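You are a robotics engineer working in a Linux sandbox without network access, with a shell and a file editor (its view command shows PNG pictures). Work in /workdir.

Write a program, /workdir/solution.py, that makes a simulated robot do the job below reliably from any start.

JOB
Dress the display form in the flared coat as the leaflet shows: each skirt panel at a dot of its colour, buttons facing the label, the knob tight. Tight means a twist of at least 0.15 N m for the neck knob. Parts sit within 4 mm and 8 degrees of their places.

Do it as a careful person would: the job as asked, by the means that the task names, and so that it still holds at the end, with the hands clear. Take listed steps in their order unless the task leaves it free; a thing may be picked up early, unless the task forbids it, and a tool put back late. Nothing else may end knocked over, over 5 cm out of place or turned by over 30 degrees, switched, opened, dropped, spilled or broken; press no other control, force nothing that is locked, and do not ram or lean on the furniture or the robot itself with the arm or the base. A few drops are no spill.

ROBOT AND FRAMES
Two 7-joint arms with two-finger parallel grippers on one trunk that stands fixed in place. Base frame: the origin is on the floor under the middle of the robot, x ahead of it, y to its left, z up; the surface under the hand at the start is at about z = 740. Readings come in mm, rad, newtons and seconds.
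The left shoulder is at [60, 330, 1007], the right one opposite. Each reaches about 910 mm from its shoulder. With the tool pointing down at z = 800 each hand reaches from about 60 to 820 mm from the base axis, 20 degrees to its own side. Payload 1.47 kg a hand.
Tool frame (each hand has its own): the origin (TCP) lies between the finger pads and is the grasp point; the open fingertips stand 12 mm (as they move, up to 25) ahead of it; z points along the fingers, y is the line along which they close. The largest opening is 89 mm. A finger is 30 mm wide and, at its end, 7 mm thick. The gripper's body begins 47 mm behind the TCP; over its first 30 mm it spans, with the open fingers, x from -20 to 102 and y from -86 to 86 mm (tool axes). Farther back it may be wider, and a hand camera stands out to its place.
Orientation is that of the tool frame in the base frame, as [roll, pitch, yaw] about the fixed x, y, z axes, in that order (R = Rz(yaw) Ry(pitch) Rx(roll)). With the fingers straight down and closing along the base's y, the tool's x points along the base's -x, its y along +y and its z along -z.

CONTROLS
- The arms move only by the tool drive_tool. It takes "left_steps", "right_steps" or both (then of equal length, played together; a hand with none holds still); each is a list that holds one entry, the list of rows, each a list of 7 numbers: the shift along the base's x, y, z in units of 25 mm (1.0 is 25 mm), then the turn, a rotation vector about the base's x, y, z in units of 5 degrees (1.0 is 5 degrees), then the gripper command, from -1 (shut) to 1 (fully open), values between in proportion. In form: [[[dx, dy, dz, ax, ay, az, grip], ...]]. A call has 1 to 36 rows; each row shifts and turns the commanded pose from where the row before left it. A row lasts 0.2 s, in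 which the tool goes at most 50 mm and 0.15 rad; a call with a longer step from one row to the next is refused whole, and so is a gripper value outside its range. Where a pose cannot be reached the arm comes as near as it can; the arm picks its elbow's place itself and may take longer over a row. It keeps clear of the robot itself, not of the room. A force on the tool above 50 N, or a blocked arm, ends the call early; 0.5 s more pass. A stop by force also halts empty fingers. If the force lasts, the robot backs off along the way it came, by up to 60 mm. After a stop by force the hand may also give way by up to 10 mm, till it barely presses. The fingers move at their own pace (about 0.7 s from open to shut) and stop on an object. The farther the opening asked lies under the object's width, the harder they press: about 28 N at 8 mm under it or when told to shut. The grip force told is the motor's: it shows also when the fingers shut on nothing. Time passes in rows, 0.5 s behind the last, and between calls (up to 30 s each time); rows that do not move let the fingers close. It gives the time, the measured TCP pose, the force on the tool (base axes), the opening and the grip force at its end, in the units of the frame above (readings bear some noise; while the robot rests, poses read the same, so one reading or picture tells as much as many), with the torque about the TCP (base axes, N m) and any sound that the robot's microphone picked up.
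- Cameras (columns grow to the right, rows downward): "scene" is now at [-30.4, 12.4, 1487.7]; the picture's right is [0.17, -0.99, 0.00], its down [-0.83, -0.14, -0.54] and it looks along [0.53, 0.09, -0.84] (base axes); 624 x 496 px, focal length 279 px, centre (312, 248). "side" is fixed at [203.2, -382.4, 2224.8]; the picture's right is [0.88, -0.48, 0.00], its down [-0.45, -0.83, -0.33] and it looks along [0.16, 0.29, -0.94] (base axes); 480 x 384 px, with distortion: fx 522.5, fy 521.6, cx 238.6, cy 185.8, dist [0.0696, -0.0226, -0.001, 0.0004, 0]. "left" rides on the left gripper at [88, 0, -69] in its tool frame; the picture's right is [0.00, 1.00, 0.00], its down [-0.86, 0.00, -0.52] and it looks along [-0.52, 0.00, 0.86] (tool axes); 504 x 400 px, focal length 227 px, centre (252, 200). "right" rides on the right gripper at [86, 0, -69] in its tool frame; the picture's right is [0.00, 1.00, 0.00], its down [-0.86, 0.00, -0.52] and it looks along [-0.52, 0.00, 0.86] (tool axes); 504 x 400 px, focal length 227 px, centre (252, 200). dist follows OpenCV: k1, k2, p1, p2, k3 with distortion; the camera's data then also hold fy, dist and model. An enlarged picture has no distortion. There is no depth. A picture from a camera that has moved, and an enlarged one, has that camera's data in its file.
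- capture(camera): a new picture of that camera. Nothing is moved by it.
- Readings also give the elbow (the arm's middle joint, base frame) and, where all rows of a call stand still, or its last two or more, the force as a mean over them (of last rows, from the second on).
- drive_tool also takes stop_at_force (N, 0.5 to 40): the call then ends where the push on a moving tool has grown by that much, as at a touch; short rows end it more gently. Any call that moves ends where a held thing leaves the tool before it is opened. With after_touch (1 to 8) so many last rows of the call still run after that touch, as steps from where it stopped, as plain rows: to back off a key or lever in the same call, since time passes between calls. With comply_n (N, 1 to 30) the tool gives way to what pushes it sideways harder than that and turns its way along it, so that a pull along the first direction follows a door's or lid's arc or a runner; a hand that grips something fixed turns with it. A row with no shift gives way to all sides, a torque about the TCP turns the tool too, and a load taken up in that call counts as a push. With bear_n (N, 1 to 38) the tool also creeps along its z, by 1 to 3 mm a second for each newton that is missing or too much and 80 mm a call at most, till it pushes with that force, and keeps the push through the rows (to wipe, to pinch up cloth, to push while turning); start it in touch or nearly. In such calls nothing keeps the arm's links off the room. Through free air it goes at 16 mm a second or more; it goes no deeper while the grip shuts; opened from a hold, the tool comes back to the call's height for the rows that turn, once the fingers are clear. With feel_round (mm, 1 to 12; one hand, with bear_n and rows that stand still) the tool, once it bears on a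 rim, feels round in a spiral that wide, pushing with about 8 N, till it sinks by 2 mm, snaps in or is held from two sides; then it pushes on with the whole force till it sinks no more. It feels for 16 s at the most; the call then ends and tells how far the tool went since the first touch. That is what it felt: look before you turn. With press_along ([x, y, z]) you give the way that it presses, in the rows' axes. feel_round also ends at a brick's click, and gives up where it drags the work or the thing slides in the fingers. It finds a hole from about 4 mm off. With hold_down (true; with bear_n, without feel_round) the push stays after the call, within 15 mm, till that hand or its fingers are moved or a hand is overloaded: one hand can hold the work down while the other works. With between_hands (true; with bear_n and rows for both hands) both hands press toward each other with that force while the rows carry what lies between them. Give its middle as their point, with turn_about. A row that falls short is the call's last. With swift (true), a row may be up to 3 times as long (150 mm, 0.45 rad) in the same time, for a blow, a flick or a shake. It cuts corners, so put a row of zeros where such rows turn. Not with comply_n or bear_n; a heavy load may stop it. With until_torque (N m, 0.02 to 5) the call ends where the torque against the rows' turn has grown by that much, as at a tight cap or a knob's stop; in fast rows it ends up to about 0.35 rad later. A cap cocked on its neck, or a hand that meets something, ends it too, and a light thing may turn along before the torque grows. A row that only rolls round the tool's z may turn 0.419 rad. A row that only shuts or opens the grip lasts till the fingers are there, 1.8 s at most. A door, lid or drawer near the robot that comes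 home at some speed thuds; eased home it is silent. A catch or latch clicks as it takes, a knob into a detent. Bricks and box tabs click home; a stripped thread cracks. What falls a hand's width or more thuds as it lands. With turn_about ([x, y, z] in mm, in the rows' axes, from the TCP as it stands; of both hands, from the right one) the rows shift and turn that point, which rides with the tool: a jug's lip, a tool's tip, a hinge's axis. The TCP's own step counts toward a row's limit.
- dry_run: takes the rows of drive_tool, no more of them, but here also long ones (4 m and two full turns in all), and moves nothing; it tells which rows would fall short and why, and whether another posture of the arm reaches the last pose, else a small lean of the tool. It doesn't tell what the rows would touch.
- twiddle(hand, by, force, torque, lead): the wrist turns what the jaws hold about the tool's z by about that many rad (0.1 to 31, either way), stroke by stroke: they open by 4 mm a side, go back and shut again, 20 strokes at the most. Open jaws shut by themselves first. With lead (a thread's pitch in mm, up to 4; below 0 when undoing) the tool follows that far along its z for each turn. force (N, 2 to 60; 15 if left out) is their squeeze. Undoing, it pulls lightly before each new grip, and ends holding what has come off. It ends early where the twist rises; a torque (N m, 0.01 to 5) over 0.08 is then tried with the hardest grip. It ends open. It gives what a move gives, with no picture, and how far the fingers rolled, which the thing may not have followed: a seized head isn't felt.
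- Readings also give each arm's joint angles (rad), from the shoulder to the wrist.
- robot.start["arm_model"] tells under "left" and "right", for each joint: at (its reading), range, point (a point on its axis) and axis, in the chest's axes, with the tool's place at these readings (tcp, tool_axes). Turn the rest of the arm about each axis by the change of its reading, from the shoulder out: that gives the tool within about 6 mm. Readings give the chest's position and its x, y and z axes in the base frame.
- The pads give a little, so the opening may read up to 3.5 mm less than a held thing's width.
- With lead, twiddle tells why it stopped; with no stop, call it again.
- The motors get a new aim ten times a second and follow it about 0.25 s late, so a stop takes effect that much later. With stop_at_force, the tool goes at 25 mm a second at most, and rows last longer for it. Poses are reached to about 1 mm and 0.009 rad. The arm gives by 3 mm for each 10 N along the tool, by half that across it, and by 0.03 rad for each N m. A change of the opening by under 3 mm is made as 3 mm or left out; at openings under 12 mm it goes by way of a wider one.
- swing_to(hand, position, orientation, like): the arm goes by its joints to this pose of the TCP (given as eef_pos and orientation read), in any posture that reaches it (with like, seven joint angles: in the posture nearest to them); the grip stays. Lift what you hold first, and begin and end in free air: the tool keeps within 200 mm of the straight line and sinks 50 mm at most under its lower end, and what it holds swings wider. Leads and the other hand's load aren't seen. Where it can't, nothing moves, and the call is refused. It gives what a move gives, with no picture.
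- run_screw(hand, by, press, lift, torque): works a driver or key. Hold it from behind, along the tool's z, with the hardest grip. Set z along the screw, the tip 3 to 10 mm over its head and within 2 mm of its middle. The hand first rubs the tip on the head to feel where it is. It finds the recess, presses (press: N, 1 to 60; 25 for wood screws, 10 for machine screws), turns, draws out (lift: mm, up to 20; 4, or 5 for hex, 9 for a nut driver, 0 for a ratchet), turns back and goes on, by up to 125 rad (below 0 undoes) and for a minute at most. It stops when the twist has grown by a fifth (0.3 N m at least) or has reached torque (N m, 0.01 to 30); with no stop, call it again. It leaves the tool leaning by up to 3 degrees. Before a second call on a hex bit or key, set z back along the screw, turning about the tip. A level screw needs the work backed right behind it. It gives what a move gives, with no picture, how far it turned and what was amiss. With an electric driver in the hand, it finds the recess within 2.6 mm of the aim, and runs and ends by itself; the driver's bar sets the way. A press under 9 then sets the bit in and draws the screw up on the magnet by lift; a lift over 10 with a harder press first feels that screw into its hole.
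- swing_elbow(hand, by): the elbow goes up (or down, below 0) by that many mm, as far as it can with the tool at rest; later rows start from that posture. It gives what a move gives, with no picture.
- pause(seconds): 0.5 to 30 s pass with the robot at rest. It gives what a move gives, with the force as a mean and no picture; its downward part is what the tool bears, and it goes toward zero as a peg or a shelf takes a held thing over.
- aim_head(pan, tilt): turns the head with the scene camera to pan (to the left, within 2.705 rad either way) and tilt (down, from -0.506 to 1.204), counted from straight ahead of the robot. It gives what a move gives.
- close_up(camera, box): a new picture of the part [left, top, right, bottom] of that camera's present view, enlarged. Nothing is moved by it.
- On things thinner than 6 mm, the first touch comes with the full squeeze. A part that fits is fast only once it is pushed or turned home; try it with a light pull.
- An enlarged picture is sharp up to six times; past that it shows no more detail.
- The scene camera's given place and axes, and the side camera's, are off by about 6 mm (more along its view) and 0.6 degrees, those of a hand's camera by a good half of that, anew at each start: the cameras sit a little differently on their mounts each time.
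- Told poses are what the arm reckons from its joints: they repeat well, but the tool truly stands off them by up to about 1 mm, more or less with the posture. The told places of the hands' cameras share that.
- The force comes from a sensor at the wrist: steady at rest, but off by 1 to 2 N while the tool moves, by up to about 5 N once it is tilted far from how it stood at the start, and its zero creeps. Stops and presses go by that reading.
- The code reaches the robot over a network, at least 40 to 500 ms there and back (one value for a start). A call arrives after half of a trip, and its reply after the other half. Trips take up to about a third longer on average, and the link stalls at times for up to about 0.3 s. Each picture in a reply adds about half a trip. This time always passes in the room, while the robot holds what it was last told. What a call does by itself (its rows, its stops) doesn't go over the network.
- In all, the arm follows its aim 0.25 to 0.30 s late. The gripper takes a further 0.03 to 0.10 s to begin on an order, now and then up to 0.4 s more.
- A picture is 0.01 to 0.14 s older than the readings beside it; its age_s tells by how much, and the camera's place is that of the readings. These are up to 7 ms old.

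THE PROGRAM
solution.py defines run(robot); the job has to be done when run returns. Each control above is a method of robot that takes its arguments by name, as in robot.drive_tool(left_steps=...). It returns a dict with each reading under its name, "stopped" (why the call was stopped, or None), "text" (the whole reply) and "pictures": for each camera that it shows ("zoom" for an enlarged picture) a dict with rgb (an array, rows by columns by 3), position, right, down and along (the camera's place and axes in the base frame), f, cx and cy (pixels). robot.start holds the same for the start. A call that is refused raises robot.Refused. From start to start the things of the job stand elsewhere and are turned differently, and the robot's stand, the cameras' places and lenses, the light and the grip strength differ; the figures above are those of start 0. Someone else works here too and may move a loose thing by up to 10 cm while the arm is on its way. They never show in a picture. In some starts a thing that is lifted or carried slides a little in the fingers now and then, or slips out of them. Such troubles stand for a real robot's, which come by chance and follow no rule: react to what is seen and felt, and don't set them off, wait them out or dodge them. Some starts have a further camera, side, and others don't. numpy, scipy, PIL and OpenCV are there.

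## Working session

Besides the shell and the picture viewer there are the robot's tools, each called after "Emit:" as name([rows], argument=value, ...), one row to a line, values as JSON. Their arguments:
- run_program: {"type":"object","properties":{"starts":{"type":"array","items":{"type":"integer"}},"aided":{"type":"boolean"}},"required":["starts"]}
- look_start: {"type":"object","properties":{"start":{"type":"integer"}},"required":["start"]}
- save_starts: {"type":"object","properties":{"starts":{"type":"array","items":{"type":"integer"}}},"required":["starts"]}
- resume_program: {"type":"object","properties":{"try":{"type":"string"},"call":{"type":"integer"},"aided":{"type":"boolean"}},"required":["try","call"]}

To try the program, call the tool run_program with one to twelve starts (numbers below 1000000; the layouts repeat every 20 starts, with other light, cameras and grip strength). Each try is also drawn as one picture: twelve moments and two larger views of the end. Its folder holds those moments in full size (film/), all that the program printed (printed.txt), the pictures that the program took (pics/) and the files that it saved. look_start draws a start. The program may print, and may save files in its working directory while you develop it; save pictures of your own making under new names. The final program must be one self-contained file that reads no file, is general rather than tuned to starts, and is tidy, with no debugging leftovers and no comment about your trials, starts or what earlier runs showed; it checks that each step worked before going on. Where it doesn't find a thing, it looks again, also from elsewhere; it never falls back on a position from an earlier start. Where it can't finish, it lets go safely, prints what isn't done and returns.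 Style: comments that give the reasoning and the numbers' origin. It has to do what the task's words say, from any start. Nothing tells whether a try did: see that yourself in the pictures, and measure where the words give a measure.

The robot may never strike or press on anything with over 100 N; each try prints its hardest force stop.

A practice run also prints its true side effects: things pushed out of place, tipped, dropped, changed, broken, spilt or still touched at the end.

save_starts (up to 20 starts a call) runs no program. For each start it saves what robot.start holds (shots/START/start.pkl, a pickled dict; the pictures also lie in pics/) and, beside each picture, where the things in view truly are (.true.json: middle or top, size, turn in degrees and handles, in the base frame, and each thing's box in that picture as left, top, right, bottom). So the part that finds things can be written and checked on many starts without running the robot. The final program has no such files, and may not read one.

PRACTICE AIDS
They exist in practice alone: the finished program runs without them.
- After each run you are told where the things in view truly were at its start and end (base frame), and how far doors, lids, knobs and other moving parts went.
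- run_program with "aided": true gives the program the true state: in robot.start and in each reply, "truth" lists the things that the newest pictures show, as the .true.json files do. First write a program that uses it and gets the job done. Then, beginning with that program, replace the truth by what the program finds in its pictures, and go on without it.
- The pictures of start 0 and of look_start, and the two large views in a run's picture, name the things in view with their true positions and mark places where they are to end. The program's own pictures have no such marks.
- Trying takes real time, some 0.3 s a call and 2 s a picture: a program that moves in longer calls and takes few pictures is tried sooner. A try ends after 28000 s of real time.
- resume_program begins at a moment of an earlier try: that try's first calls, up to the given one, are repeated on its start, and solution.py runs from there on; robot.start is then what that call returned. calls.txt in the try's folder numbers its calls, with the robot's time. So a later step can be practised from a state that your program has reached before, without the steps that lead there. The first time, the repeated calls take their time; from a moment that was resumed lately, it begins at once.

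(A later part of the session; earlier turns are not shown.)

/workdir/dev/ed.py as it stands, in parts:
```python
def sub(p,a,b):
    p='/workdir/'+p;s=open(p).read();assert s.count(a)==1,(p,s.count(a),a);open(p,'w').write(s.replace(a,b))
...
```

```bash
cd /workdir; cat src/h_job.py
```

```text
# ---------------------------------------------------------------------------------------------
# The job
# ---------------------------------------------------------------------------------------------

KIT = {PANELS[RED]: 5, PANELS[PALE]: 5, BELT: 1, BODICE: 1, SLEEVE: 2, COLLAR: 1, DISC: 1, KNOB: 1}
# The leaflet's order. The coat is looked over after each stage, while its parts can still be set right.
STAGES = [(PANELS[RED],), tuple(PANELS.values()), (BELT, BODICE, SLEEVE), (SLEEVE, COLLAR, DISC, KNOB)]
HANDY = 6.0         # a plan that costs more is weighed against turning the form or laying the thing elsewhere


def pin_seat(form, face):
    return Seat(form, turn(Z, face * FACE) @ shift(19.5, 0, WAIST))


class Job(Dresser):
    def __init__(self, robot):
        super().__init__(robot)
        self.home = None        # where the form is to stand
        self.offers = 0         # how often what is in the hand may still be offered to its seat
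        self.meant = None       # where it was meant to go

    def grips(self, kind):
        """A grip that has failed is tried less readily."""
        return [grip._replace(cost=grip.cost + 1.5 * self.missed.count(id(grip.T))) for grip in GRIPS[kind]]

    def seats(self, kind):
        """Each part lies on the one before: 2 mm of tabs, 12 of belt, the bodice's 82.8 to the shoulders
        and 99.8 to the top of the neck, 8.9 of disc."""
        w = self.world
        if kind in PANELS.values():
            return [pin_seat(w.form, face) for face in w.faces[kind.main]]
        if kind is SLEEVE:
            return [Seat(w.of(BODICE)[0], turn(Z, side * np.pi / 2) @ shift(30, 0, 82.8)) for side in (1, -1)]
        if kind is COLLAR:
            return [Seat(w.of(BODICE)[0], shift(z=82.8))]
        return [Seat(w.form, shift(z=WAIST + {BELT: 2, BODICE: 14, DISC: 113.8, KNOB: 122.7}[kind]))]

    def free(self, kind):
        """The seats for this kind that nothing sits in yet."""
        taken = [t.seat.T[:3, 3] for t in self.world.of(kind) if t.sits]
        return [seat for seat in self.seats(kind) if not any(np.allclose(seat.T[:3, 3], p) for p in taken)]

    def loose(self, kind):
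        """Where each thing of this kind that is still to go on can be taken. One that hangs badly comes
        first, and so does one that has strayed, since it may lie on top of the others."""
        things = [t for t in self.world.of(kind) if not t.sits]
        return [self.sources(t) for t in [t for t in things if t.seat or t.strayed] or things]

    def better_turn(self, kind, cost):
        """A turn of the form after which the next panel costs clearly less than now, or None. Of those,
        the one that brings most open faces within easy reach, and if it can, the label back to the front."""
        w, form = self.world, self.world.form
        start, things, costs, options = form.T, w.things, {}, []
        form.put(self.home)
        w.things = [t for t in things if t.carrier is not form]     # each face's cost, as if it were bare
        for panel in PANELS.values():
            planner, sources = Planner(w, panel), sum(self.loose(panel), [])
            faces = [self.targets(panel, [pin_seat(form, k)]) for k in range(10)]
            plans = [planner.transfer(sources or face, face, GRIPS[panel]) for face in faces]
            costs[panel] = [plan.cost if plan else 99 for plan in plans]
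        form.put(start)
        w.things = things
        for k in range(10):
            now, then = ([costs[panel][(round(yaw_of(seat.T) / FACE) + k) % 10] for seat in self.free(panel)]
                         for panel in (kind, PANELS[PALE]))
            angle = wrap(yaw_of(self.home) + k * FACE - yaw_of(start))
            if abs(angle) > FACE / 2 and min(now) + 2 < cost:
                options.append((np.minimum(now, 10).sum() + 0.3 * np.minimum(then, 10).sum() + 0.3 * abs(angle) + 4 * (k > 0), angle))
        return min(options)[1] if options else None

    def free_spots(self, kind):
        """Spots on the mat that are as clear of everything as can be had, and near the arms."""
        w, chosen = self.world, []
        x, y = w.mat_half - kind.radius - 10
        spots = np.array([apply(w.mat, (u, v, 0)) for u in np.linspace(-x, x, 9) for v in np.linspace(-y, y, 25)])
        others = [t.distance for t in w.things if not any(map(t.rides, w.arms))]
        room = clearance(np.column_stack([spots + 12 * Z, np.full(len(spots), kind.radius)])[:, None], others)
        cost = np.hypot(spots[:, 0] - 430, 0.5 * (np.abs(spots[:, 1]) - 120)) + 6 * np.clip(40 - room, 0, None)
        for p in spots[np.argsort(cost)]:
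            if len(chosen) < 4 and all(np.linalg.norm(p - c) > 110 for c in chosen):
                chosen.append(p)
        return chosen

    def places(self, thing):
        """Places to lay a thing down: the way up that it came in the kit, tilted so that it tips over, or
        else the way up that it lay. Each has a cost, which holds if no way is known from there to the seat."""
        kind, obstacles = thing.kind, self.world.obstacles(but=thing)[2:]
        rests, spots, lay = [(kind.rests[0], 14)], self.free_spots(kind), kind.lying(thing.rested)
        rests += [(lay, 25)] * (lay is not kind.rests[0])
        rests += [(T, 6 + i) for i, T in enumerate(kind.tips) if kind.lying(T) is not lay]
        for rest, cost in rests:
            for p in spots:
                poses = [pose(p) @ turn(Z, a * DEG) @ rest for a in range(0, 360, 45)]
                hull = np.column_stack([kind.hull, np.zeros(len(kind.hull))])
                around = [Stop(U, [shift(z=45) @ U]) for U in poses if clearance(placed(hull, U), obstacles) > 10]
                for stops in [around] if kind.period == 0 else [[stop] for stop in around]:
                    yield stops, cost

    def relay(self, planner, thing, targets, first_leg):
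        """The cheapest first leg to a place from which the thing can go to its seat, with the cost of both."""
        best = None
        for count, (stops, cost) in enumerate(self.places(thing)):
            if first := first_leg(stops):
                second = planner.transfer(stops, targets, GRIPS[thing.kind])
                cost = first.cost + 2 + (second.cost if second else cost)
                best = first._replace(cost=cost) if best is None or cost < best.cost else best
            if best and best.cost < HANDY + count / 8:
                break
        return best

    def fetch(self, kind):
        """Takes up the next thing. The one that is hardest to bring goes first, while it has most choice."""
        planner, grips = Planner(self.world, kind), self.grips(kind)
        targets, loose = self.targets(kind, self.free(kind)), self.loose(kind)
        plans = [planner.transfer(sources, targets, grips) for sources in loose]
        if kind is SLEEVE and len(loose) == 2:      # each must leave the other a shoulder that it can get to
            plans = min(([planner.transfer(sources, [target], grips) for sources, target in zip(loose, order)]
                         for order in (targets, targets[::-1])), key=lambda pair: sum(p.cost if p else 50 for p in pair))
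        plans = [plan for plan in plans if plan]
        plan = max((p for p in plans if p.cost < HANDY), key=lambda p: p.cost, default=None)
        if plan is None:
            plan = min(plans, key=lambda p: p.cost, default=None)
            cost = plan.cost if plan else 50
            if kind in PANELS.values() and (angle := self.better_turn(kind, cost)) is not None:
                return self.move_form(angle, self.home[:3, 3])
            other = self.relay(planner, loose[0][0].thing, targets, lambda stops: planner.transfer(loose[0], stops, grips))
            plan = other if other and other.cost < cost else plan
        if plan is None:
            raise Astray(loose[0][0].thing)     # it may not lie as it seemed to
        self.offers, self.meant = 2 if plan.leave.stop.tag else 0, plan.leave.stop.T[:3, 3]
        thing = plan.take.stop.thing
        if kind is KNOB and thing.seat:
            if self.reach(plan.take):
                self.screw(plan.take, thing)
        elif self.clasp(plan.take):
            self.lift(plan.take)

    def deliver(self, thing):
        """Puts a held thing on the form or, if it cannot go there as it is held, lays it down."""
        w, arm, kind, planner = self.world, thing.carrier, thing.kind, Planner(self.world, thing.kind)
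        self.check_hold(arm, thing)
        self.check_hold(arm, thing, self.views(arm, thing.corners))
        # A way that was just within reach for the grip as planned serves for a grip very like it.
        held, targets = self.grip._replace(T=inv(thing.T) @ arm.tool), self.targets(kind, self.free(kind))
        grips = [held, self.grip] if max(gap(held.T, self.grip.T) / np.array([4, 6 * DEG])) < 1 else [held]

        def delivery(stops):
            return next(filter(None, (planner.delivery(arm, grip, stops) for grip in grips)), None)

        meant = [stop for stop in targets if np.linalg.norm(stop.T[:3, 3] - self.meant) < 5]
        station = self.offers and (delivery(meant) or delivery(targets))
        if not station:
            station = self.relay(planner, thing, targets, delivery)
            if station is None:
                raise Failed(f"there is no place to lay down the {kind.name}")
            return self.lay_down(station, thing)
        self.offers -= 1
        seat, slipped = station.stop.tag, False
        arm.swing(station.q_out, w.obstacles())
        try:
            if not self.insert(station, thing):
                return self.missed.append(id(self.grip.T))
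        except Astray as trouble:
            if trouble.thing is not thing:
                raise
            slipped = True      # perhaps into its seat: the look that follows tells
            thing.put(seat.base.T @ seat.T, arm)
        thing.seat = seat
        if kind is KNOB and not slipped:
            self.screw(station, thing)
        else:
            self.release(station, thing, w.form)
            thing.sits = self.inspect(arm, thing) and kind is not KNOB

    # --- when something has gone wrong

    def held(self):
        return next((t for t in self.world.things if t.carrier in self.world.arms), None)

    def back_off(self, arm):
        """Draws a hand that is close to something back along its fingers."""
        if arm.room(arm.q[None], self.world.obstacles())[0] < 15:
            arm.move(arm.tool @ shift(z=-50), speed=40, stop_at_force=10)

    def set_aside(self, thing):
        """Lowers what the hand holds onto a free spot till it touches, however it hangs, and lets go."""
        w, arm, kind = self.world, thing.carrier, thing.kind
        if not arm.holds:
            return
        obstacles, options = w.obstacles(), []
        for spot in self.free_spots(kind):
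            for yaw in range(0, 360, 45):
                low = pose(spot + (tip(arm.width) + 2) * Z, axes(-Z, heading(yaw * DEG)))
                if clearance(placed(hand_balls(OPEN), shift(z=5) @ low), obstacles) > 0:
                    high = shift(z=2 * kind.radius + 15) @ low
                    options += [(cost, q, low) for q, cost in arm.best_postures(high, obstacles, arm.q)
                                if arm.follow(q, [low], obstacles, arm.other.q) is not None]
        if not options:
            raise Failed(f"there is no room to put down the {kind.name}")
        _, q, low = min(options, key=lambda o: o[0])
        arm.swing(q, obstacles)
        arm.move(low, speed=15, stop_at_force=2.5)
        thing.put(thing.T)
        arm.load = np.zeros((0, 4))
        arm.grip(arm.width + 25)
        arm.move(shift(z=2 * kind.radius) @ arm.tool, speed=50)

    def find_again(self, thing):
        """Someone has moved a thing, or it has slipped from the hand, perhaps back to where it came from."""
        w, last = self.world, thing.T
        for arm in w.arms:
            if thing.carrier is arm:
                arm.load, last = np.zeros((0, 4)), thing.rested
                arm.grip(self.grip.opening)
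                thing.put(thing.T)
        if thing is not w.form:
            w.things.remove(thing)
        for arm in w.arms:
            self.back_off(arm)
        if thing is w.form:
            return w.find_form_again(100)
        found = w.look_at(thing.kind, [last])
        if not found and thing.kind in PANELS.values() and np.linalg.norm((thing.middle - w.form.middle)[:2]) < 190:
            found = w.look_at(thing.kind, w.leaning(thing.kind, thing.middle))
        if found:
            w.things.append(found)
        elif w.search([thing.kind], thing.middle):
            raise Failed(f"the {thing.kind.name} is not to be found again")
        w.things[-1].strayed = gap(w.things[-1].T, last)[0] > 8

    def persist(self, step, done, tries):
        """Repeats a step till it is done, and makes good what goes wrong on the way."""
        failures = 0
        for _ in range(tries):
            try:
                if done():
                    return
                step()
            except Astray as trouble:
                print(f"Looking again: {trouble}.")
                self.find_again(trouble.thing)
            except Failed as trouble:
                print(f"Trying again: {trouble}.")
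                failures += 1
                for arm in self.world.arms:
                    self.back_off(arm)
                if failures % 2 == 0 and (thing := self.held()):
                    self.set_aside(thing)
                    self.find_again(thing)
        if not done():
            raise Failed("it does not come right")

    # --- the whole

    def fill(self, kind):
        self.persist(lambda: self.deliver(self.held()) if self.held() else self.fetch(kind),
                     lambda: not self.free(kind), 12 + 5 * KIT[kind])

    def working_place(self):
        """The knob is turned with the fingers straight down, and so an arm reaches 640 mm from its shoulder.
        A form that stands farther off is brought nearer, if it can be, by less than 5 cm."""
        w, start = self.world, self.world.form.T
        rim = np.column_stack([ring(100, -8), np.zeros(32)])
        others = [t.distance for t in w.things if t is not w.form]

        def cost(step):
            reach = min(np.linalg.norm((start[:3, 3] + step - arm.shoulder)[:2]) for arm in w.arms)
            room, way = clearance(placed(rim, pose(step) @ start), others), np.linalg.norm(step)
            return (max(0, reach - 605) + 20 * max(0, reach - 636) + 0.5 * way + 20 * (way > 0)
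                    + 5 * max(0, way - 45) + 5 * max(0, 25 - room) + 1000 * (room < 3))

        return pose(min((d * heading(a * DEG) for d in range(0, 90, 3) for a in range(100, 261, 5)), key=cost)) @ start

    def look_round(self):
        """Surveys the table. If that fails, it begins afresh with the head turned another way."""
        for pan, tilt in ((0.0, 0.9), (0.2, 1.05)):
            try:
                return self.world.survey()
            except Failed as trouble:
                print(f"Looking again: {trouble}.")
            self.finish()
            self.rig.call("aim_head", pan=pan, tilt=tilt)
            self.rig.call("capture", camera="scene")
            self.world = World(self.rig)
        self.world.survey()

    def work(self):
        self.look_round()
        w = self.world
        self.home = self.working_place()
        for kinds in STAGES:
            if kinds[0] in (PANELS[RED], BELT):
                self.persist(lambda: self.move_form(wrap(yaw_of(self.home) - yaw_of(w.form.T)), self.home[:3, 3]),
                             lambda: max(gap(w.form.T, self.home) / np.array([5, 3 * DEG])) < 1, 3)
            for _ in range(3):
                for kind in kinds:
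                    self.fill(kind)
                try:
                    self.review(kinds)
                except Astray as trouble:
                    self.find_again(trouble.thing)
                if not any(map(self.free, kinds)):
                    break
            else:
                raise Failed("the parts do not stay in their places")

    def finish(self):
        """Puts down what is still held and takes the hands clear."""
        if thing := self.held():
            self.set_aside(thing)
        for arm in self.world.arms:
            self.back_off(arm)
            self.world.park(arm)


def run(robot):
    job = Job(robot)
    for part in (job.work, job.finish):
        try:
            part()
        except (Failed, robot.Refused) as trouble:
            print(f"Given up: {trouble}.")
    counts = {kind.name: count - sum(t.sits for t in job.world.of(kind)) for kind, count in KIT.items()}
    left = ", ".join(f"{count} x {name}" for name, count in counts.items() if count)
    print(f"Not done: {left}." if left else "The form is dressed and the knob is tight.")
```

```bash
cd /workdir; for f in off.py simall.py sim.py chaos.py c1.py dbg.py t10.py replay.py; do echo "### $f"; cat dev/$f; done; for f in why pl t_survey; do echo "### /tmp/$f"; cat /tmp/$f.py; done
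```

```text
### off.py
"""offline world from a checkpoint"""
import sys,subprocess,types,pickle,glob
sys.path.insert(0,'/workdir/dev')
src=''.join(open(f).read()+'\n\n' for f in sorted(glob.glob('/workdir/src/*.py')))+open('/workdir/dev/rec.py').read()+open('/workdir/dev/dbg.py').read()
open('/tmp/all.py','w').write(src);exec(compile(src,'/tmp/all.py','exec'))
class Dummy:
    start={};Refused=KeyError
def ck(path):
    return restore(Dummy(),path if path[0]=='/' else '/workdir/runs/'+path)
### simall.py
"""ideal-robot run of the whole plan on the 20 layouts"""
exec(open('/workdir/dev/off.py').read());print=_b.print
import json,time
class Fake:
    n=0;Refused=KeyError
    def __init__(s,n):s.start=pickle.load(open(f'/workdir/shots/{n}/start.pkl','rb'))
def truth(n):
    T={}
    for f in glob.glob(f'/workdir/shots/{n}/pics/*.true.json'):
        for t in json.load(open(f))['things']:T[(t['name'],*t['centre'])]=t
    return list(T.values())
def setq(a,q):
    T=a.tool_at(q);now=a.rig.now;now[a.name+'_joint angles']=q;now[a.name+'_eef_pos']=T[:3,3];now[a.name+'_orientation']=Rotation.from_matrix(T[:3,:3]).as_euler('xyz');a.aim=T
def job(n):
    d=Job(Fake(n));w=d.world;tr=truth(n)
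    P=np.array([t['centre'] for t in tr if 'panel' in t['name']]);F=np.array([round((P[:,0].min()+152-10)/50)*50+10,(P[:,1].min()+P[:,1].max())/2])
    w.mat=shift(F[0]-20,F[1],749);w.mat_half=np.array([178.5,438.5])
    w.form=Thing(FORM,shift(*F,765)@turn(Z,np.pi));w.things=[w.form];w.faces={RED:range(0,10,2),PALE:range(1,10,2)}
    for c,s in((RED,1),(PALE,-1)):
        for k in range(5):
            K=PANELS[c];R=K.rests[0];dd=-apply(R,(0,0,0))[:2];yaw=s*np.pi/2-np.arctan2(dd[1],dd[0])
            w.things.append(Thing(K,shift(F[0]-152+66*k,F[1]+s*213,749)@turn(Z,yaw)@R))
    rack=Thing(RACK,shift(F[0]+60,F[1]+365,749));rack.shape=RACK.bulk;w.things+=[rack]+[Thing(SLEEVE,rack.T@h) for h in HOOKS]
    for t in tr:
        K={'waist belt':BELT,'coat bodice':BODICE,'stand collar':COLLAR,'neck disc':DISC}.get(t['name'])
        if K:
            c=t['centre'];T=shift(c[0],c[1],749)@turn(Z,(t['yaw']+(90 if K is BODICE else 0))*DEG)@K.rests[1 if t['tilt']>60 else 0]
            if t['tilt']<60:
                m=apply(T,K.middle);o=unit([w.beyond_mat(m+e)-w.beyond_mat(m) for e in np.eye(3)]);T=pose(m)@turn(np.cross(Z,o),t['tilt']*DEG)@pose(-m)@T
            w.things.append(Thing(K,w.set_down(K,T)))
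    w.things.append(Thing(KNOB,w.set_down(KNOB,shift(F[0]+130,F[1]-315,749))))
    w.clutter=[Shape().loft(ring(95,740,at=(F[0]+325,F[1]+510),n=12),ring(70,815,at=(F[0]+325,F[1]+510),n=12)),
        Shape().loft(rectangle(-8,260,-214,214,0),rectangle(150,260,-214,214,260),T=shift(F[0]+225,F[1]+20,740)@turn(Z,-6*DEG))]
    for a in w.arms:setq(a,Arm.REST)
    return d,F
def ideal(d,log):
    w=d.world
    def swing(a,q,what):
        if a.route(q,w.obstacles()) is None:log.append('NOROUTE-'+what)
        setq(a,q)
    def clasp(st):
        t=st.stop.thing;a=st.arm;setq(a.other,Arm.REST);d.rig.now[a.name+'_width']=st.grip.opening;swing(a,st.q_back,'take')
        d.rig.now[a.name+'_width']=st.grip.width;setq(a,st.q_out);d.grip=st.grip;t.seat=None;t.put(a.tool@inv(st.grip.T),a);d.note_load(a,t)
        if t is not w.form:log.append(f'{t.kind.name[:2]}{a.name[0].upper()}{[i for i,h in enumerate(GRIPS[t.kind]) if h.T is st.grip.T][0]}'+('' if d.offers else '*'))
        return True
    def leave(st,t,T,c=None):
        a=st.arm;t.put(T,c);a.load=np.zeros((0,4));setq(a,st.q_back);d.rig.now[a.name+'_width']=st.grip.opening
    def haul(st):
        T=shift(z=-6)@st.stop.way[-1];log.append(f'turn{wrap(yaw_of(T)-yaw_of(st.stop.T))/DEG:.0f}');a=st.arm;w.form.put(T);a.load=np.zeros((0,4))
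        setq(a,a.follow(st.q_out,[st.stop.way[-1]@st.grip.T@st.back],[],Arm.REST));w.park(a)
    def insert(st,t):
        t.put(st.stop.tag.base.T@st.stop.tag.T,st.arm)
        if st.cost>2:log[-1]+=f'({st.cost:.0f})'
        return True
    def lay(st,t):swing(st.arm,st.q_out,'lay');leave(st,t,st.stop.T)
    def screw(st,t):leave(st,t,t.T,w.form);t.sits=True
    def again(t):raise Failed('no plan '+t.kind.name)
    d.clasp=clasp;d.lift=lambda st:0;d.haul=haul;d.insert=insert;d.lay_down=lay;d.screw=screw;d.find_again=again
    d.release=lambda st,t,c=None:leave(st,t,t.T,c);d.inspect=lambda a,t:True;d.check_hold=lambda *a:0;d.views=lambda *a:0;d.review=lambda k:0
    w.survey=lambda:0;w.find_form_again=lambda x:0;d.deliver=types.MethodType(_deliver,d);d.move_form=types.MethodType(_mf,d)
    for a in w.arms:a.swing=(lambda a:lambda q,o:swing(a,q,'swing'))(a)
g0={};exec(compile(''.join(open(f).read()+'\n\n' for f in sorted(glob.glob('/workdir/src/*.py'))),'s','exec'),g0)
_deliver=types.FunctionType(g0['Job'].deliver.__code__,globals());_mf=types.FunctionType(g0['Job'].move_form.__code__,globals())
if __name__=='__main__':
  for n in map(int,sys.argv[1:]):
    d,F=job(n);log=[];ideal(d,log);t0=time.time()
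    try:d.work()
    except Failed as e:log.append('FAILED '+str(e))
    print(n,F,round(time.time()-t0),*log,flush=True)
### sim.py
# offline worlds from the saved truth
exec(open('/workdir/dev/tools.py').read());load_src(globals(),'ef')
import json,time
class Fake:
    def __init__(s,n):s.start=pickle.load(open(f'/workdir/shots/{n}/start.pkl','rb'))
def truth(n):
    T={}
    for f in glob.glob(f'/workdir/shots/{n}/pics/*.true.json'):
        for t in json.load(open(f))['things']:T[(t['name'],*t['centre'])]=t
    return list(T.values())
def world(n):
    w=World(Rig(Fake(n)));tr=truth(n)
    P=np.array([t['centre'] for t in tr if 'panel' in t['name']]);F=np.array([round((P[:,0].min()+152-10)/50)*50+10,(P[:,1].min()+P[:,1].max())/2])
    w.mat=shift(F[0]-20,F[1],749);w.mat_half=np.array([178.5,438.5])
    w.form=Thing(FORM,shift(*F,765)@turn(Z,np.pi));w.things=[w.form];w.faces={RED:range(0,10,2),PALE:range(1,10,2)}
    for c,s in((RED,1),(PALE,-1)):
        for k in range(5):
            K=PANELS[c];R=K.rests[0];d=-apply(R,(0,0,0))[:2];yaw=s*np.pi/2-np.arctan2(d[1],d[0])
            w.things.append(Thing(K,shift(F[0]-152+66*k,F[1]+s*213,749)@turn(Z,yaw)@R))
    rack=Thing(RACK,shift(F[0]+60,F[1]+365,749));rack.shape=RACK.bulk;w.things+=[rack]+[Thing(SLEEVE,rack.T@h) for h in HOOKS]
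    for t in tr:
        K={'waist belt':BELT,'coat bodice':BODICE,'stand collar':COLLAR,'neck disc':DISC}.get(t['name'])
        if K:
            c=t['centre'];T=shift(c[0],c[1],749)@turn(Z,(t['yaw']+(90 if K is BODICE else 0))*DEG)@K.rests[1 if t['tilt']>60 else 0]
            if t['tilt']<60:
                m=apply(T,K.middle);o=unit([w.beyond_mat(m+d)-w.beyond_mat(m) for d in np.eye(3)]);T=pose(m)@turn(np.cross(Z,o),t['tilt']*DEG)@pose(-m)@T
            w.things.append(Thing(K,w.set_down(K,T)))
    w.clutter=[Shape().loft(ring(85,740,at=(F[0]+250,F[1]+430),n=12),ring(45,815,at=(F[0]+250,F[1]+430),n=12)),Shape().box(F[0]+200,F[0]+320,F[1]-300,F[1]+300,740,980)]
    return w,F
### chaos.py
# dev only: lets go of things on the way, to try the recovery
HEADS=[[0.171,1.002],[0.117,0.864],[0.131,0.949],[0.166,0.881],[-0.005,0.878],[0.15,0.949],[0.25,0.913],[0.178,1.023],[-0.108,1.0],[-0.003,0.895],[0.243,0.911],[0.302,0.983],[-0.066,0.969],[-0.009,1.0],[0.038,0.939],[0.175,0.967],[0.08,0.887],[0.026,0.866],[0.047,0.997],[0.058,0.925]]
CH={}
_ji=Job.__init__
def _init(self,robot):
    _ji(self,robot);lay=int(np.argmin(np.abs(np.array(HEADS)-robot.start['head pan, tilt']).sum(1)))
    CH.update(job=self,plan=dict(PLANS.get(lay,{})),rng=np.random.default_rng(lay+SEED),skip=0);print('layout',lay,CH['plan'])
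Job.__init__=_init
_sw2=Arm.swing
def swing(self,goal,obs):
    t=CH['job'].held()
    if t and t.carrier is self and CH['plan'].get(t.kind.name,0)>0 and t.kind is not FORM and not getattr(CH['job'],'_aside',0):
        if CH['skip']>0:CH['skip']-=1
        elif (route:=self.route(goal,obs)):
            CH['plan'][t.kind.name]-=1;route=[self.q]+route;CH['skip']=1 if CH['plan'][t.kind.name] else 0
            f=CH['rng'].uniform(0.15,0.85)*(len(route)-1);k=int(f)
            for q in route[1:k+1]+[route[k]+(f-k)*(route[k+1]-route[k])]:self._leg(q)
            print('CHAOS drop',t.kind.name,t.middle.round(0),t.T[2,:3].round(2))
            order=self.order;self.grip(min(89,self.width+25));self.grip(order)
            raise Failed('chaos drop')
    _sw2(self,goal,obs)
Arm.swing=swing
_sv=World.survey
def survey(self):
    if CH['plan'].get('survey',0):
        CH['plan']['survey']-=1
        f=self.read_marks
        def bad(v):raise Failed('chaos survey')
        self.read_marks=bad
    _sv(self)
World.survey=survey
_fa2=Job.find_again
def find_again(self,t):
    try:_fa2(self,t)
    finally:
        r=self.rig.robot.r.capture(camera='scene');self.rig.robot.n+=1;pickle.dump(('capture',{'camera':'scene'},self.rig.robot.pack(r)),self.rig.robot.f)
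        print('   truth',[(x['name'][-5:],x['centre'],x.get('tilt')) for x in r.get('truth',[]) if x['name'].split()[-1]==t.kind.name.split()[-1] and x['centre'][2]<825])
Job.find_again=find_again
### c1.py
SEED=0
PLANS={0:{'red panel':2,'cream panel':2,'survey':1},2:{'red panel':2,'cream panel':2},4:{'sleeve':2,'collar':1},10:{'belt':1,'neck disc':1,'knob':1},12:{'cream panel':2,'bodice':1,'sleeve':1},16:{'red panel':2,'sleeve':1,'knob':1}}
### dbg.py
# dev hooks: overlays, checkpoints, timing
import os,glob
_n=[0]
def _draw(view,bodies):
    im=view.rgb.copy()
    for b,col in bodies:
        for u in view.outline(b,4)[1].round().astype(int):im[u[1],u[0]]=col
    return im
def _save(self,name,views,main):
    w=self.world;ims=[_draw(v,[(t,(0,255,255) if t in main else (0,255,0)) for t in w.things]) for v in views]
    W=np.zeros((500,sum(i.shape[1] for i in ims),3),np.uint8);x=0
    for i in ims:W[:i.shape[0],x:x+i.shape[1]]=i[:500];x+=i.shape[1]
    Image.fromarray(W).save(f'o{self.rig.robot.n:04d}_{name}.jpg',quality=88)
def _wrap(cls,name,after):
    f=getattr(cls,name)
    def g(self,*a,**k):
        r=f(self,*a,**k);after(self,r,*a,**k);return r
    setattr(cls,name,g)
def _p(self,*a):print(f'[{self.rig.robot.n} {self.rig.now["time"]:.0f}s]',*a,flush=True)
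def _tw(T):t=twist(T);t[3:]/=DEG;return t.round(1)
_refit=Dresser.refit
def refit(self,thing,views,*a,**k):
    T0=thing.T;r=_refit(self,thing,views,*a,**k)
    self._v=views
    if not getattr(self,'_rev',0) or r<.6:_p(self,'refit',thing.kind.name,round(r,2),len(views),'moved',_tw(inv(T0)@thing.T))
    if thing.carrier is None or r<.7:_save(self,'refit',views,[thing])
    return r
Dresser.refit=refit
def _sight(self,r,arm,thing,seat):
    _p(self,'  sight',_tw(inv(seat.base.T@seat.T)@thing.T),'F',arm.reading('contact_force').round(1),'w',arm.width);_save(self,'sight',self._v,[thing])
_wrap(Dresser,'sight',_sight)
def _insp(self,r,arm,thing):
    _p(self,'INSPECT',thing.kind.name,r,_tw(inv(thing.seat.base.T@thing.seat.T)@thing.T),'form',self.world.form.T[:3,3].round(1),round(yaw_of(self.world.form.T)/DEG,1));_save(self,'inspect',self._v,[thing])
_wrap(Dresser,'inspect',_insp)
def _take(self,r,st,**k):
    g=st.grip;_p(self,'take',st.stop.thing.kind.name,st.arm.name,r,'cost',round(st.cost,1),'grip',[i for i,h in enumerate(GRIPS[st.stop.thing.kind]) if h.T is g.T],'w',st.arm.width,'F',st.arm.reading('contact_force').round(1))
_wrap(Dresser,'clasp',_take)
def _drive(self,r,*a,**k):
    if not r:print(f'[{self.rig.robot.n}]    stopped:',self.rig.now['stopped'][11:75],self.reading('contact_force').round(1),flush=True)
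_wrap(Arm,'drive',_drive)
KINDS={k.name:k for k in [FORM,*PANELS.values(),BELT,BODICE,SLEEVE,RACK,COLLAR,DISC,KNOB]}
def checkpoint(d,name=''):
    w=d.world;ix=lambda c:None if c is None else c.name if isinstance(c,Arm) else w.things.index(c)
    S=dict(things=[(t.kind.name,t.T,ix(t.carrier),t.seat and (ix(t.seat.base),t.seat.T)) for t in w.things],clutter=[c.__dict__ for c in w.clutter],
      w={k:getattr(w,k) for k in('table','mat','mat_half','casts','faces')},scene=w.scene_camera.prior,arms={a.name:(a.mount.T,a.order,a.load,a.aim) for a in w.arms},
      start=Recorder.pack(None,d.rig.robot.start),now={k:v for k,v in d.rig.now.items() if k!='pictures'},extra={k:v for k,v in d.__dict__.items() if isinstance(v,np.ndarray)})
    pickle.dump(S,open(f'ck{d.rig.robot.n:04d}.pkl','wb'));_p(d,'checkpoint',name,round(_time.time()-_T0))
def restore(robot,path):
    S=pickle.load(open(path,'rb'));st=S['start'];st['pictures']={k:{**p,'rgb':cv2.imdecode(p['rgb'],1)} for k,p in st['pictures'].items()}
    live=robot.start;robot.start=st;robot.n=int(path[-8:-4]);d=Job(robot);w=d.world;d.rig.now.update(S['now']);d.rig.now.update({k:v for k,v in live.items() if k!='pictures'})
    w.__dict__.update(S['w']);d.__dict__.update(S['extra']);w.scene_camera=Link(S['scene']);w.clutter=[]
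    for c in S['clutter']:s=Shape();s.__dict__.update(c);w.clutter.append(s)
    for a in w.arms:m,a.order,a.load,a.aim=S['arms'][a.name];a.mount=Link(m)
    w.things=[Thing(KINDS[k],T) for k,T,_,_ in S['things']];w.form=w.things[0]
    for t,(k,T,c,seat) in zip(w.things,S['things']):
        if c is not None:t.put(T,d.rig.arms[c] if isinstance(c,str) else w.things[c])
        if c==0:t.loosen(SETTLED,T)
        if seat:t.seat=Seat(w.things[seat[0]],seat[1]);t.sits=True
        if t.kind is RACK:t.shape=RACK.bulk
    return d
_T0=_time.time()

def _ck(self,r,*a):
    if not any(len(a.load) for a in self.world.arms):checkpoint(self)
_wrap(Job,'deliver',_ck)
_wrap(Job,'move_form',lambda self,r,a,p:_p(self,'FORM turned',round(a/DEG),self.world.form.T[:3,3].round(1),round(yaw_of(self.world.form.T)/DEG,1)))
_wrap(Job,'lay_down',lambda self,r,st,t:_p(self,'LAID',t.kind.name,t.middle.round(0),t.carrier))
_wrap(World,'survey',lambda self,r:print('survey',[(t.kind.name[:5],*t.middle.round(0).tolist()) for t in self.things if t.kind not in PANELS.values()],round(_time.time()-_T0)))
_fa=Job.find_again
def find_again(self,t):
    _p(self,'ASTRAY',t.kind.name,t.middle.round(0),t.carrier and getattr(t.carrier,'name','on form'));checkpoint(self);_fa(self,t)
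    n=self.world.things[-1];_p(self,'FOUND',n.kind.name,n.middle.round(0),'up',n.T[2,:3].round(2));checkpoint(self)
Job.find_again=find_again
_sw=Arm.swing
def swing(self,goal,obs):
    q=self.q;_sw(self,goal,obs)
    if len(self.load):print('   carried: strays(direct)',round(self.strays(q,goal)),'dq',np.abs(goal-q).sum().round(1))
Arm.swing=swing
def _off(self,r,thing,views):
    if getattr(self,'_rev',0):_p(self,'  review',thing.kind.name,round(r,2),_tw(inv(thing.seat.base.T@thing.seat.T)@thing.T),len(views))
_wrap(Dresser,'off_seat',_off)
_rv=Dresser.review
def review(self,kinds):
    self._rev=1
    try:_rv(self,kinds)
    finally:self._rev=0
    _save(self,'review',self._v,[]);checkpoint(self,'review')
Dresser.review=review
_call=Rig.call
def call(self,c,**k):
    r=_call(self,c,**k)
    if c=='twiddle':print(f'[{self.robot.n}] twiddle',k['by'],r['fingers rolled'],r['strokes'],r['stopped'],r[k['hand']+'_eef_pos'],flush=True)
    return r
Rig.call=call
_wrap(Job,'set_aside',lambda self,r,t:_p(self,'SET ASIDE',t.kind.name))
def _sl(self,r,s):
    t=s.things[0];print(f'[{self.rig.robot.n}] second look',t.kind.name,round(s.merit,2),t.middle.round(0),t.T[2,:3].round(2),'->',r and (r.middle.round(0),r.T[2,:3].round(2)),self._m[-1:],len(self._m))
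    if r:_save(types.SimpleNamespace(world=types.SimpleNamespace(things=self.things+[r]),rig=self.rig),'second',self._vs,[r])
import types
_me=World.merit
def merit(self,thing,views,doubt,free=None):
    r=_me(self,thing,views,doubt,free);self._vs=views
    if len(views)==1:self._m=[]
    else:self._m=sorted(getattr(self,'_m',[])+[round(r,2)])
    return r
World.merit=merit
_wrap(World,'second_look',_sl)
### t10.py
_run=run
def run(robot):_run(Recorder(robot))
### replay.py
import pickle,cv2,numpy as np,glob
def unpack(r):
    r=dict(r);r['pictures']={k:{**p,'rgb':cv2.imdecode(p['rgb'],1)} for k,p in r.get('pictures',{}).items()};return r
class End(Exception):pass
class Replay:
    class Refused(Exception):pass
    def __init__(s,d):
        s.f=open(d+'/log.pkl','rb');s.start=unpack(pickle.load(s.f));s.n=0;s.last=None
    def __getattr__(s,name):
        def f(**k):
            try:nm,kw,r=pickle.load(s.f)
            except EOFError:raise End(name)
            s.n+=1
            if nm!=name:raise End(f'{s.n} {nm} != {name}')
            s.last=(nm,kw,r)
            if isinstance(r,str):raise s.Refused(r)
            return unpack(r)
        return f
def calls(d):
    f=open(d+'/log.pkl','rb');out=[('start',{},pickle.load(f))]
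    while True:
        try:out.append(pickle.load(f))
        except EOFError:return out
def load(letters='abcdefgh',g=None):
    g={} if g is None else g
    for f in sorted(glob.glob('/workdir/src/*.py')):
        if f.split('/')[-1][0] in letters:exec(compile(open(f).read(),f,'exec'),g)
    return g
### /tmp/why
exec(open('/tmp/pl.py').read())
def why(d,t):
    w=d.world;print(t.kind.name,t.middle.round(),t.T[2,:3].round(2),t.T[:3,2].round(2))
    obstacles=w.obstacles(but=t);itself=[t.distance];P=Planner(w,t.kind);tg=d.targets(t.kind,d.seats(t.kind)) if t.kind is not KNOB else []
    for stop in d.sources(t):
      for i,grip in enumerate(GRIPS[t.kind]):
        for arm in w.arms:
            tool=stop.T@grip.T
            if not arm.may_reach(tool):continue
            n=len(arm.postures(tool))
            if not n:continue
            cl=clearance(placed(hand_balls(grip.opening),tool),obstacles)
            if cl<-4:continue
            cs=clearance(placed(hand_balls(grip.opening),tool),itself)
            cw=clearance(placed(hand_balls(grip.width),tool),obstacles)
            print(i,arm.name,n,'clear',cl.round(1),cs.round(1),cw.round(1),[round(s.cost,1) for s in P._stations(arm,grip,stop)],'to',[[round(float(s.cost),1) for s in P._stations(arm,grip,x)][:1] for x in tg])
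### /tmp/pl
exec(open('/workdir/dev/off.py').read());print=_b.print
import time
def fetch_plan(d,kind):
    out=[]
    d.clasp=lambda st:out.append(st)
    d.move_form=lambda a,p:out.append(('turn',round(a/DEG)))
    rel=d.relay
    def relay(*a):
        r=rel(*a);print('  relay',r and round(r.cost,1), r and hasattr(r,'leave') and (r.leave.stop.T[:3,3].round(),r.leave.stop.T[2,:3].round(2)));return r
    d.relay=relay
    t0=time.time()
    try:d.fetch(kind)
    except Failed as e:out.append(str(e))
    s=out[0];print(kind.name,s if not isinstance(s,Station) else (s.arm.name,round(s.cost,1),[i for i,h in enumerate(GRIPS[kind]) if h.T is s.grip.T],d.offers),round(time.time()-t0),'s')
    return s
### /tmp/t_survey
exec(open('/workdir/dev/off.py').read());print=_b.print
import os;os.makedirs('/tmp/rp',exist_ok=True);os.chdir('/tmp/rp')
from replay import Replay,End
r=Replay('/workdir/runs/029_start134')
try:run(r)
except End as e:print('end',e,r.n)
```

```bash
cd /workdir; python3 - <<'E'
exec(open('/workdir/dev/ed.py').read())
p='/workdir/dev/dbg.py'
sub(p,"    w.__dict__.update(S['w']);","    w.upset=True;w.__dict__.update(S['w']);")
E
cat dev/ed.py; (timeout 560 python3 dev/simall.py 0 2 4 6 8 > /tmp/s1.txt 2>&1 &) ; timeout 560 python3 dev/simall.py 1 3 5 7 9; cat /tmp/s1.txt
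```

```text
def sub(p,a,b):
    p='/workdir/'+p;s=open(p).read();assert s.count(a)==1,(p,s.count(a),a);open(p,'w').write(s.replace(a,b))
def cut(p,a,b,new):
    p='/workdir/'+p;s=open(p).read();i=s.index(a);j=s.index(b,i) if b else len(s);open(p,'w').write(s[:i]+new+s[j:])
A,B,C,D,E,F,G,H=['src/'+n+'.py' for n in 'a_geometry b_vision c_parts d_arm e_world f_plan g_job h_job'.split()]
1 [660. 160.] 47 reL0 reL0 reL0 turn144 reL0 reL0 turn-144 crR0 crL0 crL1 crR1(5) turn-180 crR13* crR0 turn-180 beR0 boL16 slL6 slL4 coR6 neR6 knR2* knL0
3 [610.  60.] 55 reL0 reL0 reL9 turn144 reL0 reL0 turn-144 crR0 crR0 crR0 crL0 turn-72 crR0 turn72 beR0 boL5* boR1 slL4 slL2 coR2 neR2 knR0* knL0
5 [510.  60.] 44 reL0 reL0 reL0 reL1 turn108 reL0 turn-108 crL0 crR0 crR0 crL2 turn-72 crR0 turn72 beR0 boL0 slL3 slL2 coR0 neR0 knR0
7 [460.  60.] 40 reL0 reL0 reL0 reR1 reR0 crL0 crL0 crR0 crR1 turn-72 crR0 turn72 beR0 boL0 slL2 slL2 coR2 neR0 knR0
9 [610.  60.] 120 reL0 reL0 reL9 turn144 reL0 reL0 turn-144 crR0 crR0 crR0 crL0 turn-72 crR0 turn72 beR0 boL51* boR3* boR1 slL4 slL2 coR2 neR2 knR0* knL0
0 [510. 110.] 54 reL0 reL1 reL1 reL1 turn144 reL0 turn-144 crR0 crR0 crL0 crR0 crL10 beR0 boL11 slL2 slL2 coR0 neR0 knR0
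2 [560. 110.] 43 reL0 reL0 reL0 turn144 reL0 reL0 turn-144 crR0 crR0 crL0 crR0 turn-72 crR0 turn72 beR0 boL0 slL3 slL2 coL0 neL0 knR0* knL0
4 [610.  10.] 40 turn0 reL0 reL0 reR1 turn144 reL0 reL0 turn-144 crR0 crR0 crR0 crL1 turn-72 crR0 turn72 beR0 boL1 slL4 slL2 coR0 neR0 knR0
6 [610.  60.] 56 reL0 reL0 reL9 turn144 reL0 reL0 turn-144 crR0 crR0 crR0 crL0 turn-72 crR0 turn72 beR0 boL28* boR1 slL4 slL2 coR2 neR2 knR0* knL0
8 [460. -40.] 42 reL0 reL0 reL0 reL2 reR0 crL0 crR0 crR0 crR1 turn-72 crR0 turn72 beR0 boL0 slL4 slL2 coR0 neR0 knR0Traceback (most recent call last):
  File "<stdin>", line 3, in <module>
  File "<string>", line 2, in sub
FileNotFoundError: [Errno 2] No such file or directory: '/workdir//workdir/dev/dbg.py'
```

```bash
cd /workdir; python3 - <<'E'
exec(open('/workdir/dev/ed.py').read())
sub('dev/dbg.py',"    w.__dict__.update(S['w']);","    w.upset=True;w.__dict__.update(S['w']);")
E
(timeout 560 python3 dev/simall.py 10 12 14 16 18 > /tmp/s1.txt 2>&1 &) ; timeout 560 python3 dev/simall.py 11 13 15 17 19; sleep 5; cat /tmp/s1.txt
```

```text
11 [510. 160.] 63 reL0 reL1 reL1 reL1 turn144 reL0 turn-144 crR0 crL0 crL0 crR1 turn-108 crR0 turn108 beR0 boL0 slL2 slL2 coL0 neL0 knR0* knL0
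13 [460. -40.] 58 reL0 reR0 reL0 reL0 reL2 crL0 crR0 crR0 crR1 turn-72 crR0 turn72 beR0 boL5* boR0 slL4 slL2 coR6 neR0 knR0
Looking again: the bodice has gone astray.
15 [560.  60.] 36 reL0 reL0 reL1 turn144 reL0 reL0 turn-144 crL0 crR0 crL0 crR0 turn-72 crR0 turn72 beR0 FAILED no plan bodice
17 [660.  10.] 57 turn0 reL4 reL0 reR9 turn144 reL0 reL0 turn-144 crR4 crR0 crR0 crL2 turn-72 crR0 turn72 beR0 boL1 slL23 slL3 coL0 neR2 knR2* knL0
19 [560.  10.] 56 reL0 reL0 reL9 turn144 reL0 reL0 turn-144 crR0 crR0 crR0 crL8 turn-108 crR0 turn108 beR0 boL1 slL4 slL2 coR0 neR0 knR0
10 [560. 160.] 54 reL0 reL0 reL0 reL2 turn144 reL0 turn-144 crL0 crR0 crR1(2) crL0 turn-108 crL0 turn108 beR0 boL0 slL2 slL2 coL0 neR2 knR0* knL0
12 [510. -40.] 44 reL0 reL0 reR0 reR1 reL2 crL0 crR0 crR0 turn-108 crR0 crR1 turn108 beR0 boL0 slL4 slL2 coR0 neR2 knR0
14 [560.  10.] 51 reL0 reL0 reL9 turn144 reL0 reL0 turn-144 crR0 crR0 crR0 crL8 turn-108 crR0 turn108 beR0 boL1 slL4 slL2 coR2 neR0 knR0
16 [610. 110.] 67 reL0 reL0 reL0 turn144 reL0 reL0 turn-144 crR0 crR0 crL0 crL0 turn-108 crR0 turn108 beR0 boL1 slL4 slL3 coR2 neR2 knR0* knL0
18 [460.  60.] 56 reL0 reL0 reL0 reL0 turn108 reL0 turn-108 crL0 crL0 crR0 crR1 turn-72 crR0 turn72 beR0 boL0 slL2 slL2 coL0 neR0 knR0
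```

```bash
cd /workdir; for r in 0 2 4 10 12 16; do echo "== $r"; grep -E "CHAOS|ASTRAY|FOUND|truth|Given|Not done|second look|SET ASIDE|Trying" runs/031_start$r/trace.txt | cut -c1-220 | tail -n 14; done
```

```text
== 0
[76] second look belt 0.71 [ 320. -313.  755.] [0.03 0.01 1.  ] -> (array([ 320., -313.,  755.]), array([0.25, 0.18, 0.95])) [np.float64(0.91)] 2
CHAOS drop red panel [488. 182. 913.] [0.04 0.   1.  ]
Trying again: chaos drop.
[93 202s] ASTRAY red panel [488. 182. 913.] left
   truth [('panel', [358.0, 323.0, 755.0], 62), ('panel', [487.0, 184.0, 809.0], 3), ('panel', [490.0, 323.0, 755.0], 62), ('panel', [556.0, 323.0, 755.0], 62), ('panel', [622.0, 323.0, 755.0], 62), ('panel', [358.0, -10
Given up: the red panel is not to be found again.
Not done: 5 x red panel, 5 x cream panel, 1 x belt, 1 x bodice, 2 x sleeve, 1 x collar, 1 x neck disc, 1 x knob.
== 2
[332 695s] ASTRAY red panel [415. 175. 760.] None
[336] second look red panel 0.67 [414. 174. 761.] [-0.92  0.   -0.39] -> (array([414., 173., 761.]), array([-0.92, -0.  , -0.39])) [np.float64(0.79)] 56
[336 708s] FOUND red panel [414. 173. 761.] up [-0.92 -0.   -0.39]
   truth [('panel', [414.0, 173.0, 760.0], 113), ('panel', [408.0, -103.0, 755.0], 62), ('panel', [474.0, -103.0, 755.0], 62), ('panel', [540.0, -103.0, 755.0], 62), ('panel', [606.0, -103.0, 755.0], 62), ('panel', [672.
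[337 708s] ASTRAY red panel [414. 173. 761.] None
[341] second look red panel 0.69 [414. 174. 761.] [-0.92  0.   -0.38] -> (array([415., 175., 760.]), array([-0.92,  0.01, -0.39])) [np.float64(0.81)] 56
[341 720s] FOUND red panel [415. 175. 760.] up [-0.92  0.01 -0.39]
   truth [('panel', [414.0, 173.0, 760.0], 113), ('panel', [408.0, -103.0, 755.0], 62), ('panel', [474.0, -103.0, 755.0], 62), ('panel', [540.0, -103.0, 755.0], 62), ('panel', [606.0, -103.0, 755.0], 62), ('panel', [672.
[342 720s] ASTRAY red panel [415. 175. 760.] None
[346] second look red panel 0.68 [414. 174. 761.] [-0.92  0.   -0.38] -> (array([415., 175., 760.]), array([-0.92,  0.02, -0.39])) [np.float64(0.81)] 56
[346 734s] FOUND red panel [415. 175. 760.] up [-0.92  0.02 -0.39]
   truth [('panel', [414.0, 173.0, 760.0], 113), ('panel', [408.0, -103.0, 755.0], 62), ('panel', [474.0, -103.0, 755.0], 62), ('panel', [540.0, -103.0, 755.0], 62), ('panel', [606.0, -103.0, 755.0], 62), ('panel', [672.
Given up: it does not come right.
Not done: 1 x red panel, 5 x cream panel, 1 x belt, 1 x bodice, 2 x sleeve, 1 x collar, 1 x neck disc, 1 x knob.
== 4
CHAOS drop sleeve [ 634.  -17. 1002.] [-0.09  0.13  0.99]
Trying again: chaos drop.
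[506 1000s] ASTRAY sleeve [ 634.  -17. 1002.] left
[516] second look sleeve 0.97 [710. -85. 760.] [0.1  0.99 0.05] -> (array([711., -85., 759.]), array([0.1 , 0.99, 0.06])) [np.float64(0.97)] 10
[516 1017s] FOUND sleeve [711. -85. 759.] up [0.1  0.99 0.06]
   truth [('leeve', [670.0, 406.0, 815.0], 2), ('leeve', [712.0, -84.0, 758.0], 87)]
Trying again: there is no place to lay down the sleeve.
CHAOS drop sleeve [707. -86. 862.] [-0.05  1.    0.06]
Given up: chaos drop.
[564 1111s] SET ASIDE sleeve
Not done: 1 x sleeve, 1 x collar, 1 x neck disc, 1 x knob.
== 10
CHAOS drop belt [ 547.  116. 1058.] [-0.08  0.23  0.97]
Trying again: chaos drop.
[443 776s] ASTRAY belt [ 547.  116. 1058.] right
   truth [(' belt', [627.0, 310.0, 6.0], 0)]
Given up: the belt is not to be found again.
Not done: 1 x belt, 1 x bodice, 2 x sleeve, 1 x collar, 1 x neck disc, 1 x knob.
== 12
[377] second look cream panel 0.4 [ 574. -508.  759.] [-0.79 -0.6  -0.15] -> None [np.float64(0.5)] 60
[381] second look cream panel 0.71 [ 289. -324.  754.] [-0.84 -0.01 -0.54] -> None [np.float64(0.5)] 55
[387] second look cream panel 0.61 [ 297. -466.  753.] [-0.9   0.12 -0.41] -> None [np.float64(0.58)] 110
[391] second look cream panel 0.59 [ 558. -243.  761.] [-0.85 -0.4  -0.34] -> (array([ 555., -254.,  756.]), array([0.88, 0.01, 0.47])) [np.float64(0.88)] 9
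[393] second look cream panel 0.52 [ 562. -206.  757.] [-0.88  0.27 -0.39] -> (array([ 554., -250.,  761.]), array([-0.96,  0.01, -0.28])) [np.float64(0.88)] 48
[397] second look cream panel 0.66 [ 683. -303.  755.] [-0.86  0.18 -0.48] -> None [np.float64(0.57)] 60
[403] second look cream panel 0.61 [678. -19. 761.] [-0.82  0.08 -0.56] -> None [np.float64(0.35)] 55
[405] second look cream panel 0.32 [ 672. -223.  782.] [-0.56 -0.26 -0.78] -> None [np.float64(0.24)] 60
[414] second look cream panel 0.72 [295. 274. 757.] [-0.75 -0.21 -0.63] -> None [np.float64(0.41)] 59
[415] second look cream panel 0.71 [295. 273. 757.] [-0.74 -0.23 -0.64] -> None [np.float64(0.48)] 60
[421] second look cream panel 0.37 [869. 156. 751.] [-0.89  0.29 -0.35] -> None [np.float64(0.5)] 60
   truth [('panel', [532.0, -139.0, 809.0], 21), ('panel', [490.0, -253.0, 755.0], 62), ('panel', [556.0, -253.0, 755.0], 62), ('panel', [622.0, -253.0, 755.0], 62)]
Given up: the cream panel is not to be found again.
Not done: 4 x cream panel, 1 x belt, 1 x bodice, 2 x sleeve, 1 x collar, 1 x neck disc, 1 x knob.
== 16
[704 1468s] ASTRAY sleeve [775. 265. 755.] None
[708] second look sleeve 0.93 [775. 266. 756.] [0.46 0.88 0.11] -> (array([775., 265., 755.]), array([0.46, 0.88, 0.11])) [np.float64(0.95)] 6
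[708 1477s] FOUND sleeve [775. 265. 755.] up [0.46 0.88 0.11]
   truth [('leeve', [776.0, 266.0, 755.0], 84)]
[709 1477s] ASTRAY sleeve [775. 265. 755.] None
[713] second look sleeve 0.92 [775. 265. 756.] [0.46 0.88 0.11] -> (array([775., 265., 755.]), array([0.46, 0.88, 0.11])) [np.float64(0.95)] 6
[713 1486s] FOUND sleeve [775. 265. 755.] up [0.46 0.88 0.11]
   truth [('leeve', [776.0, 266.0, 755.0], 84)]
[714 1486s] ASTRAY sleeve [775. 265. 755.] None
[718] second look sleeve 0.94 [775. 265. 756.] [0.46 0.88 0.11] -> (array([775., 265., 755.]), array([0.46, 0.88, 0.11])) [np.float64(0.96)] 6
[718 1496s] FOUND sleeve [775. 265. 755.] up [0.46 0.88 0.11]
   truth [('leeve', [776.0, 266.0, 755.0], 84)]
Given up: it does not come right.
Not done: 1 x sleeve, 1 x collar, 1 x neck disc, 1 x knob.
```

```bash
cd /workdir; diff -r /tmp/src_ctx9a src | grep -v "^[0-9]" | cut -c1-200 | sed -n 1,260p | grep -n -A60 "def places" | head -90; ls runs | grep -E "start(15|95|115|35|55|75|135)$"
```

```text
007_start15
026_start95
028_start115
```

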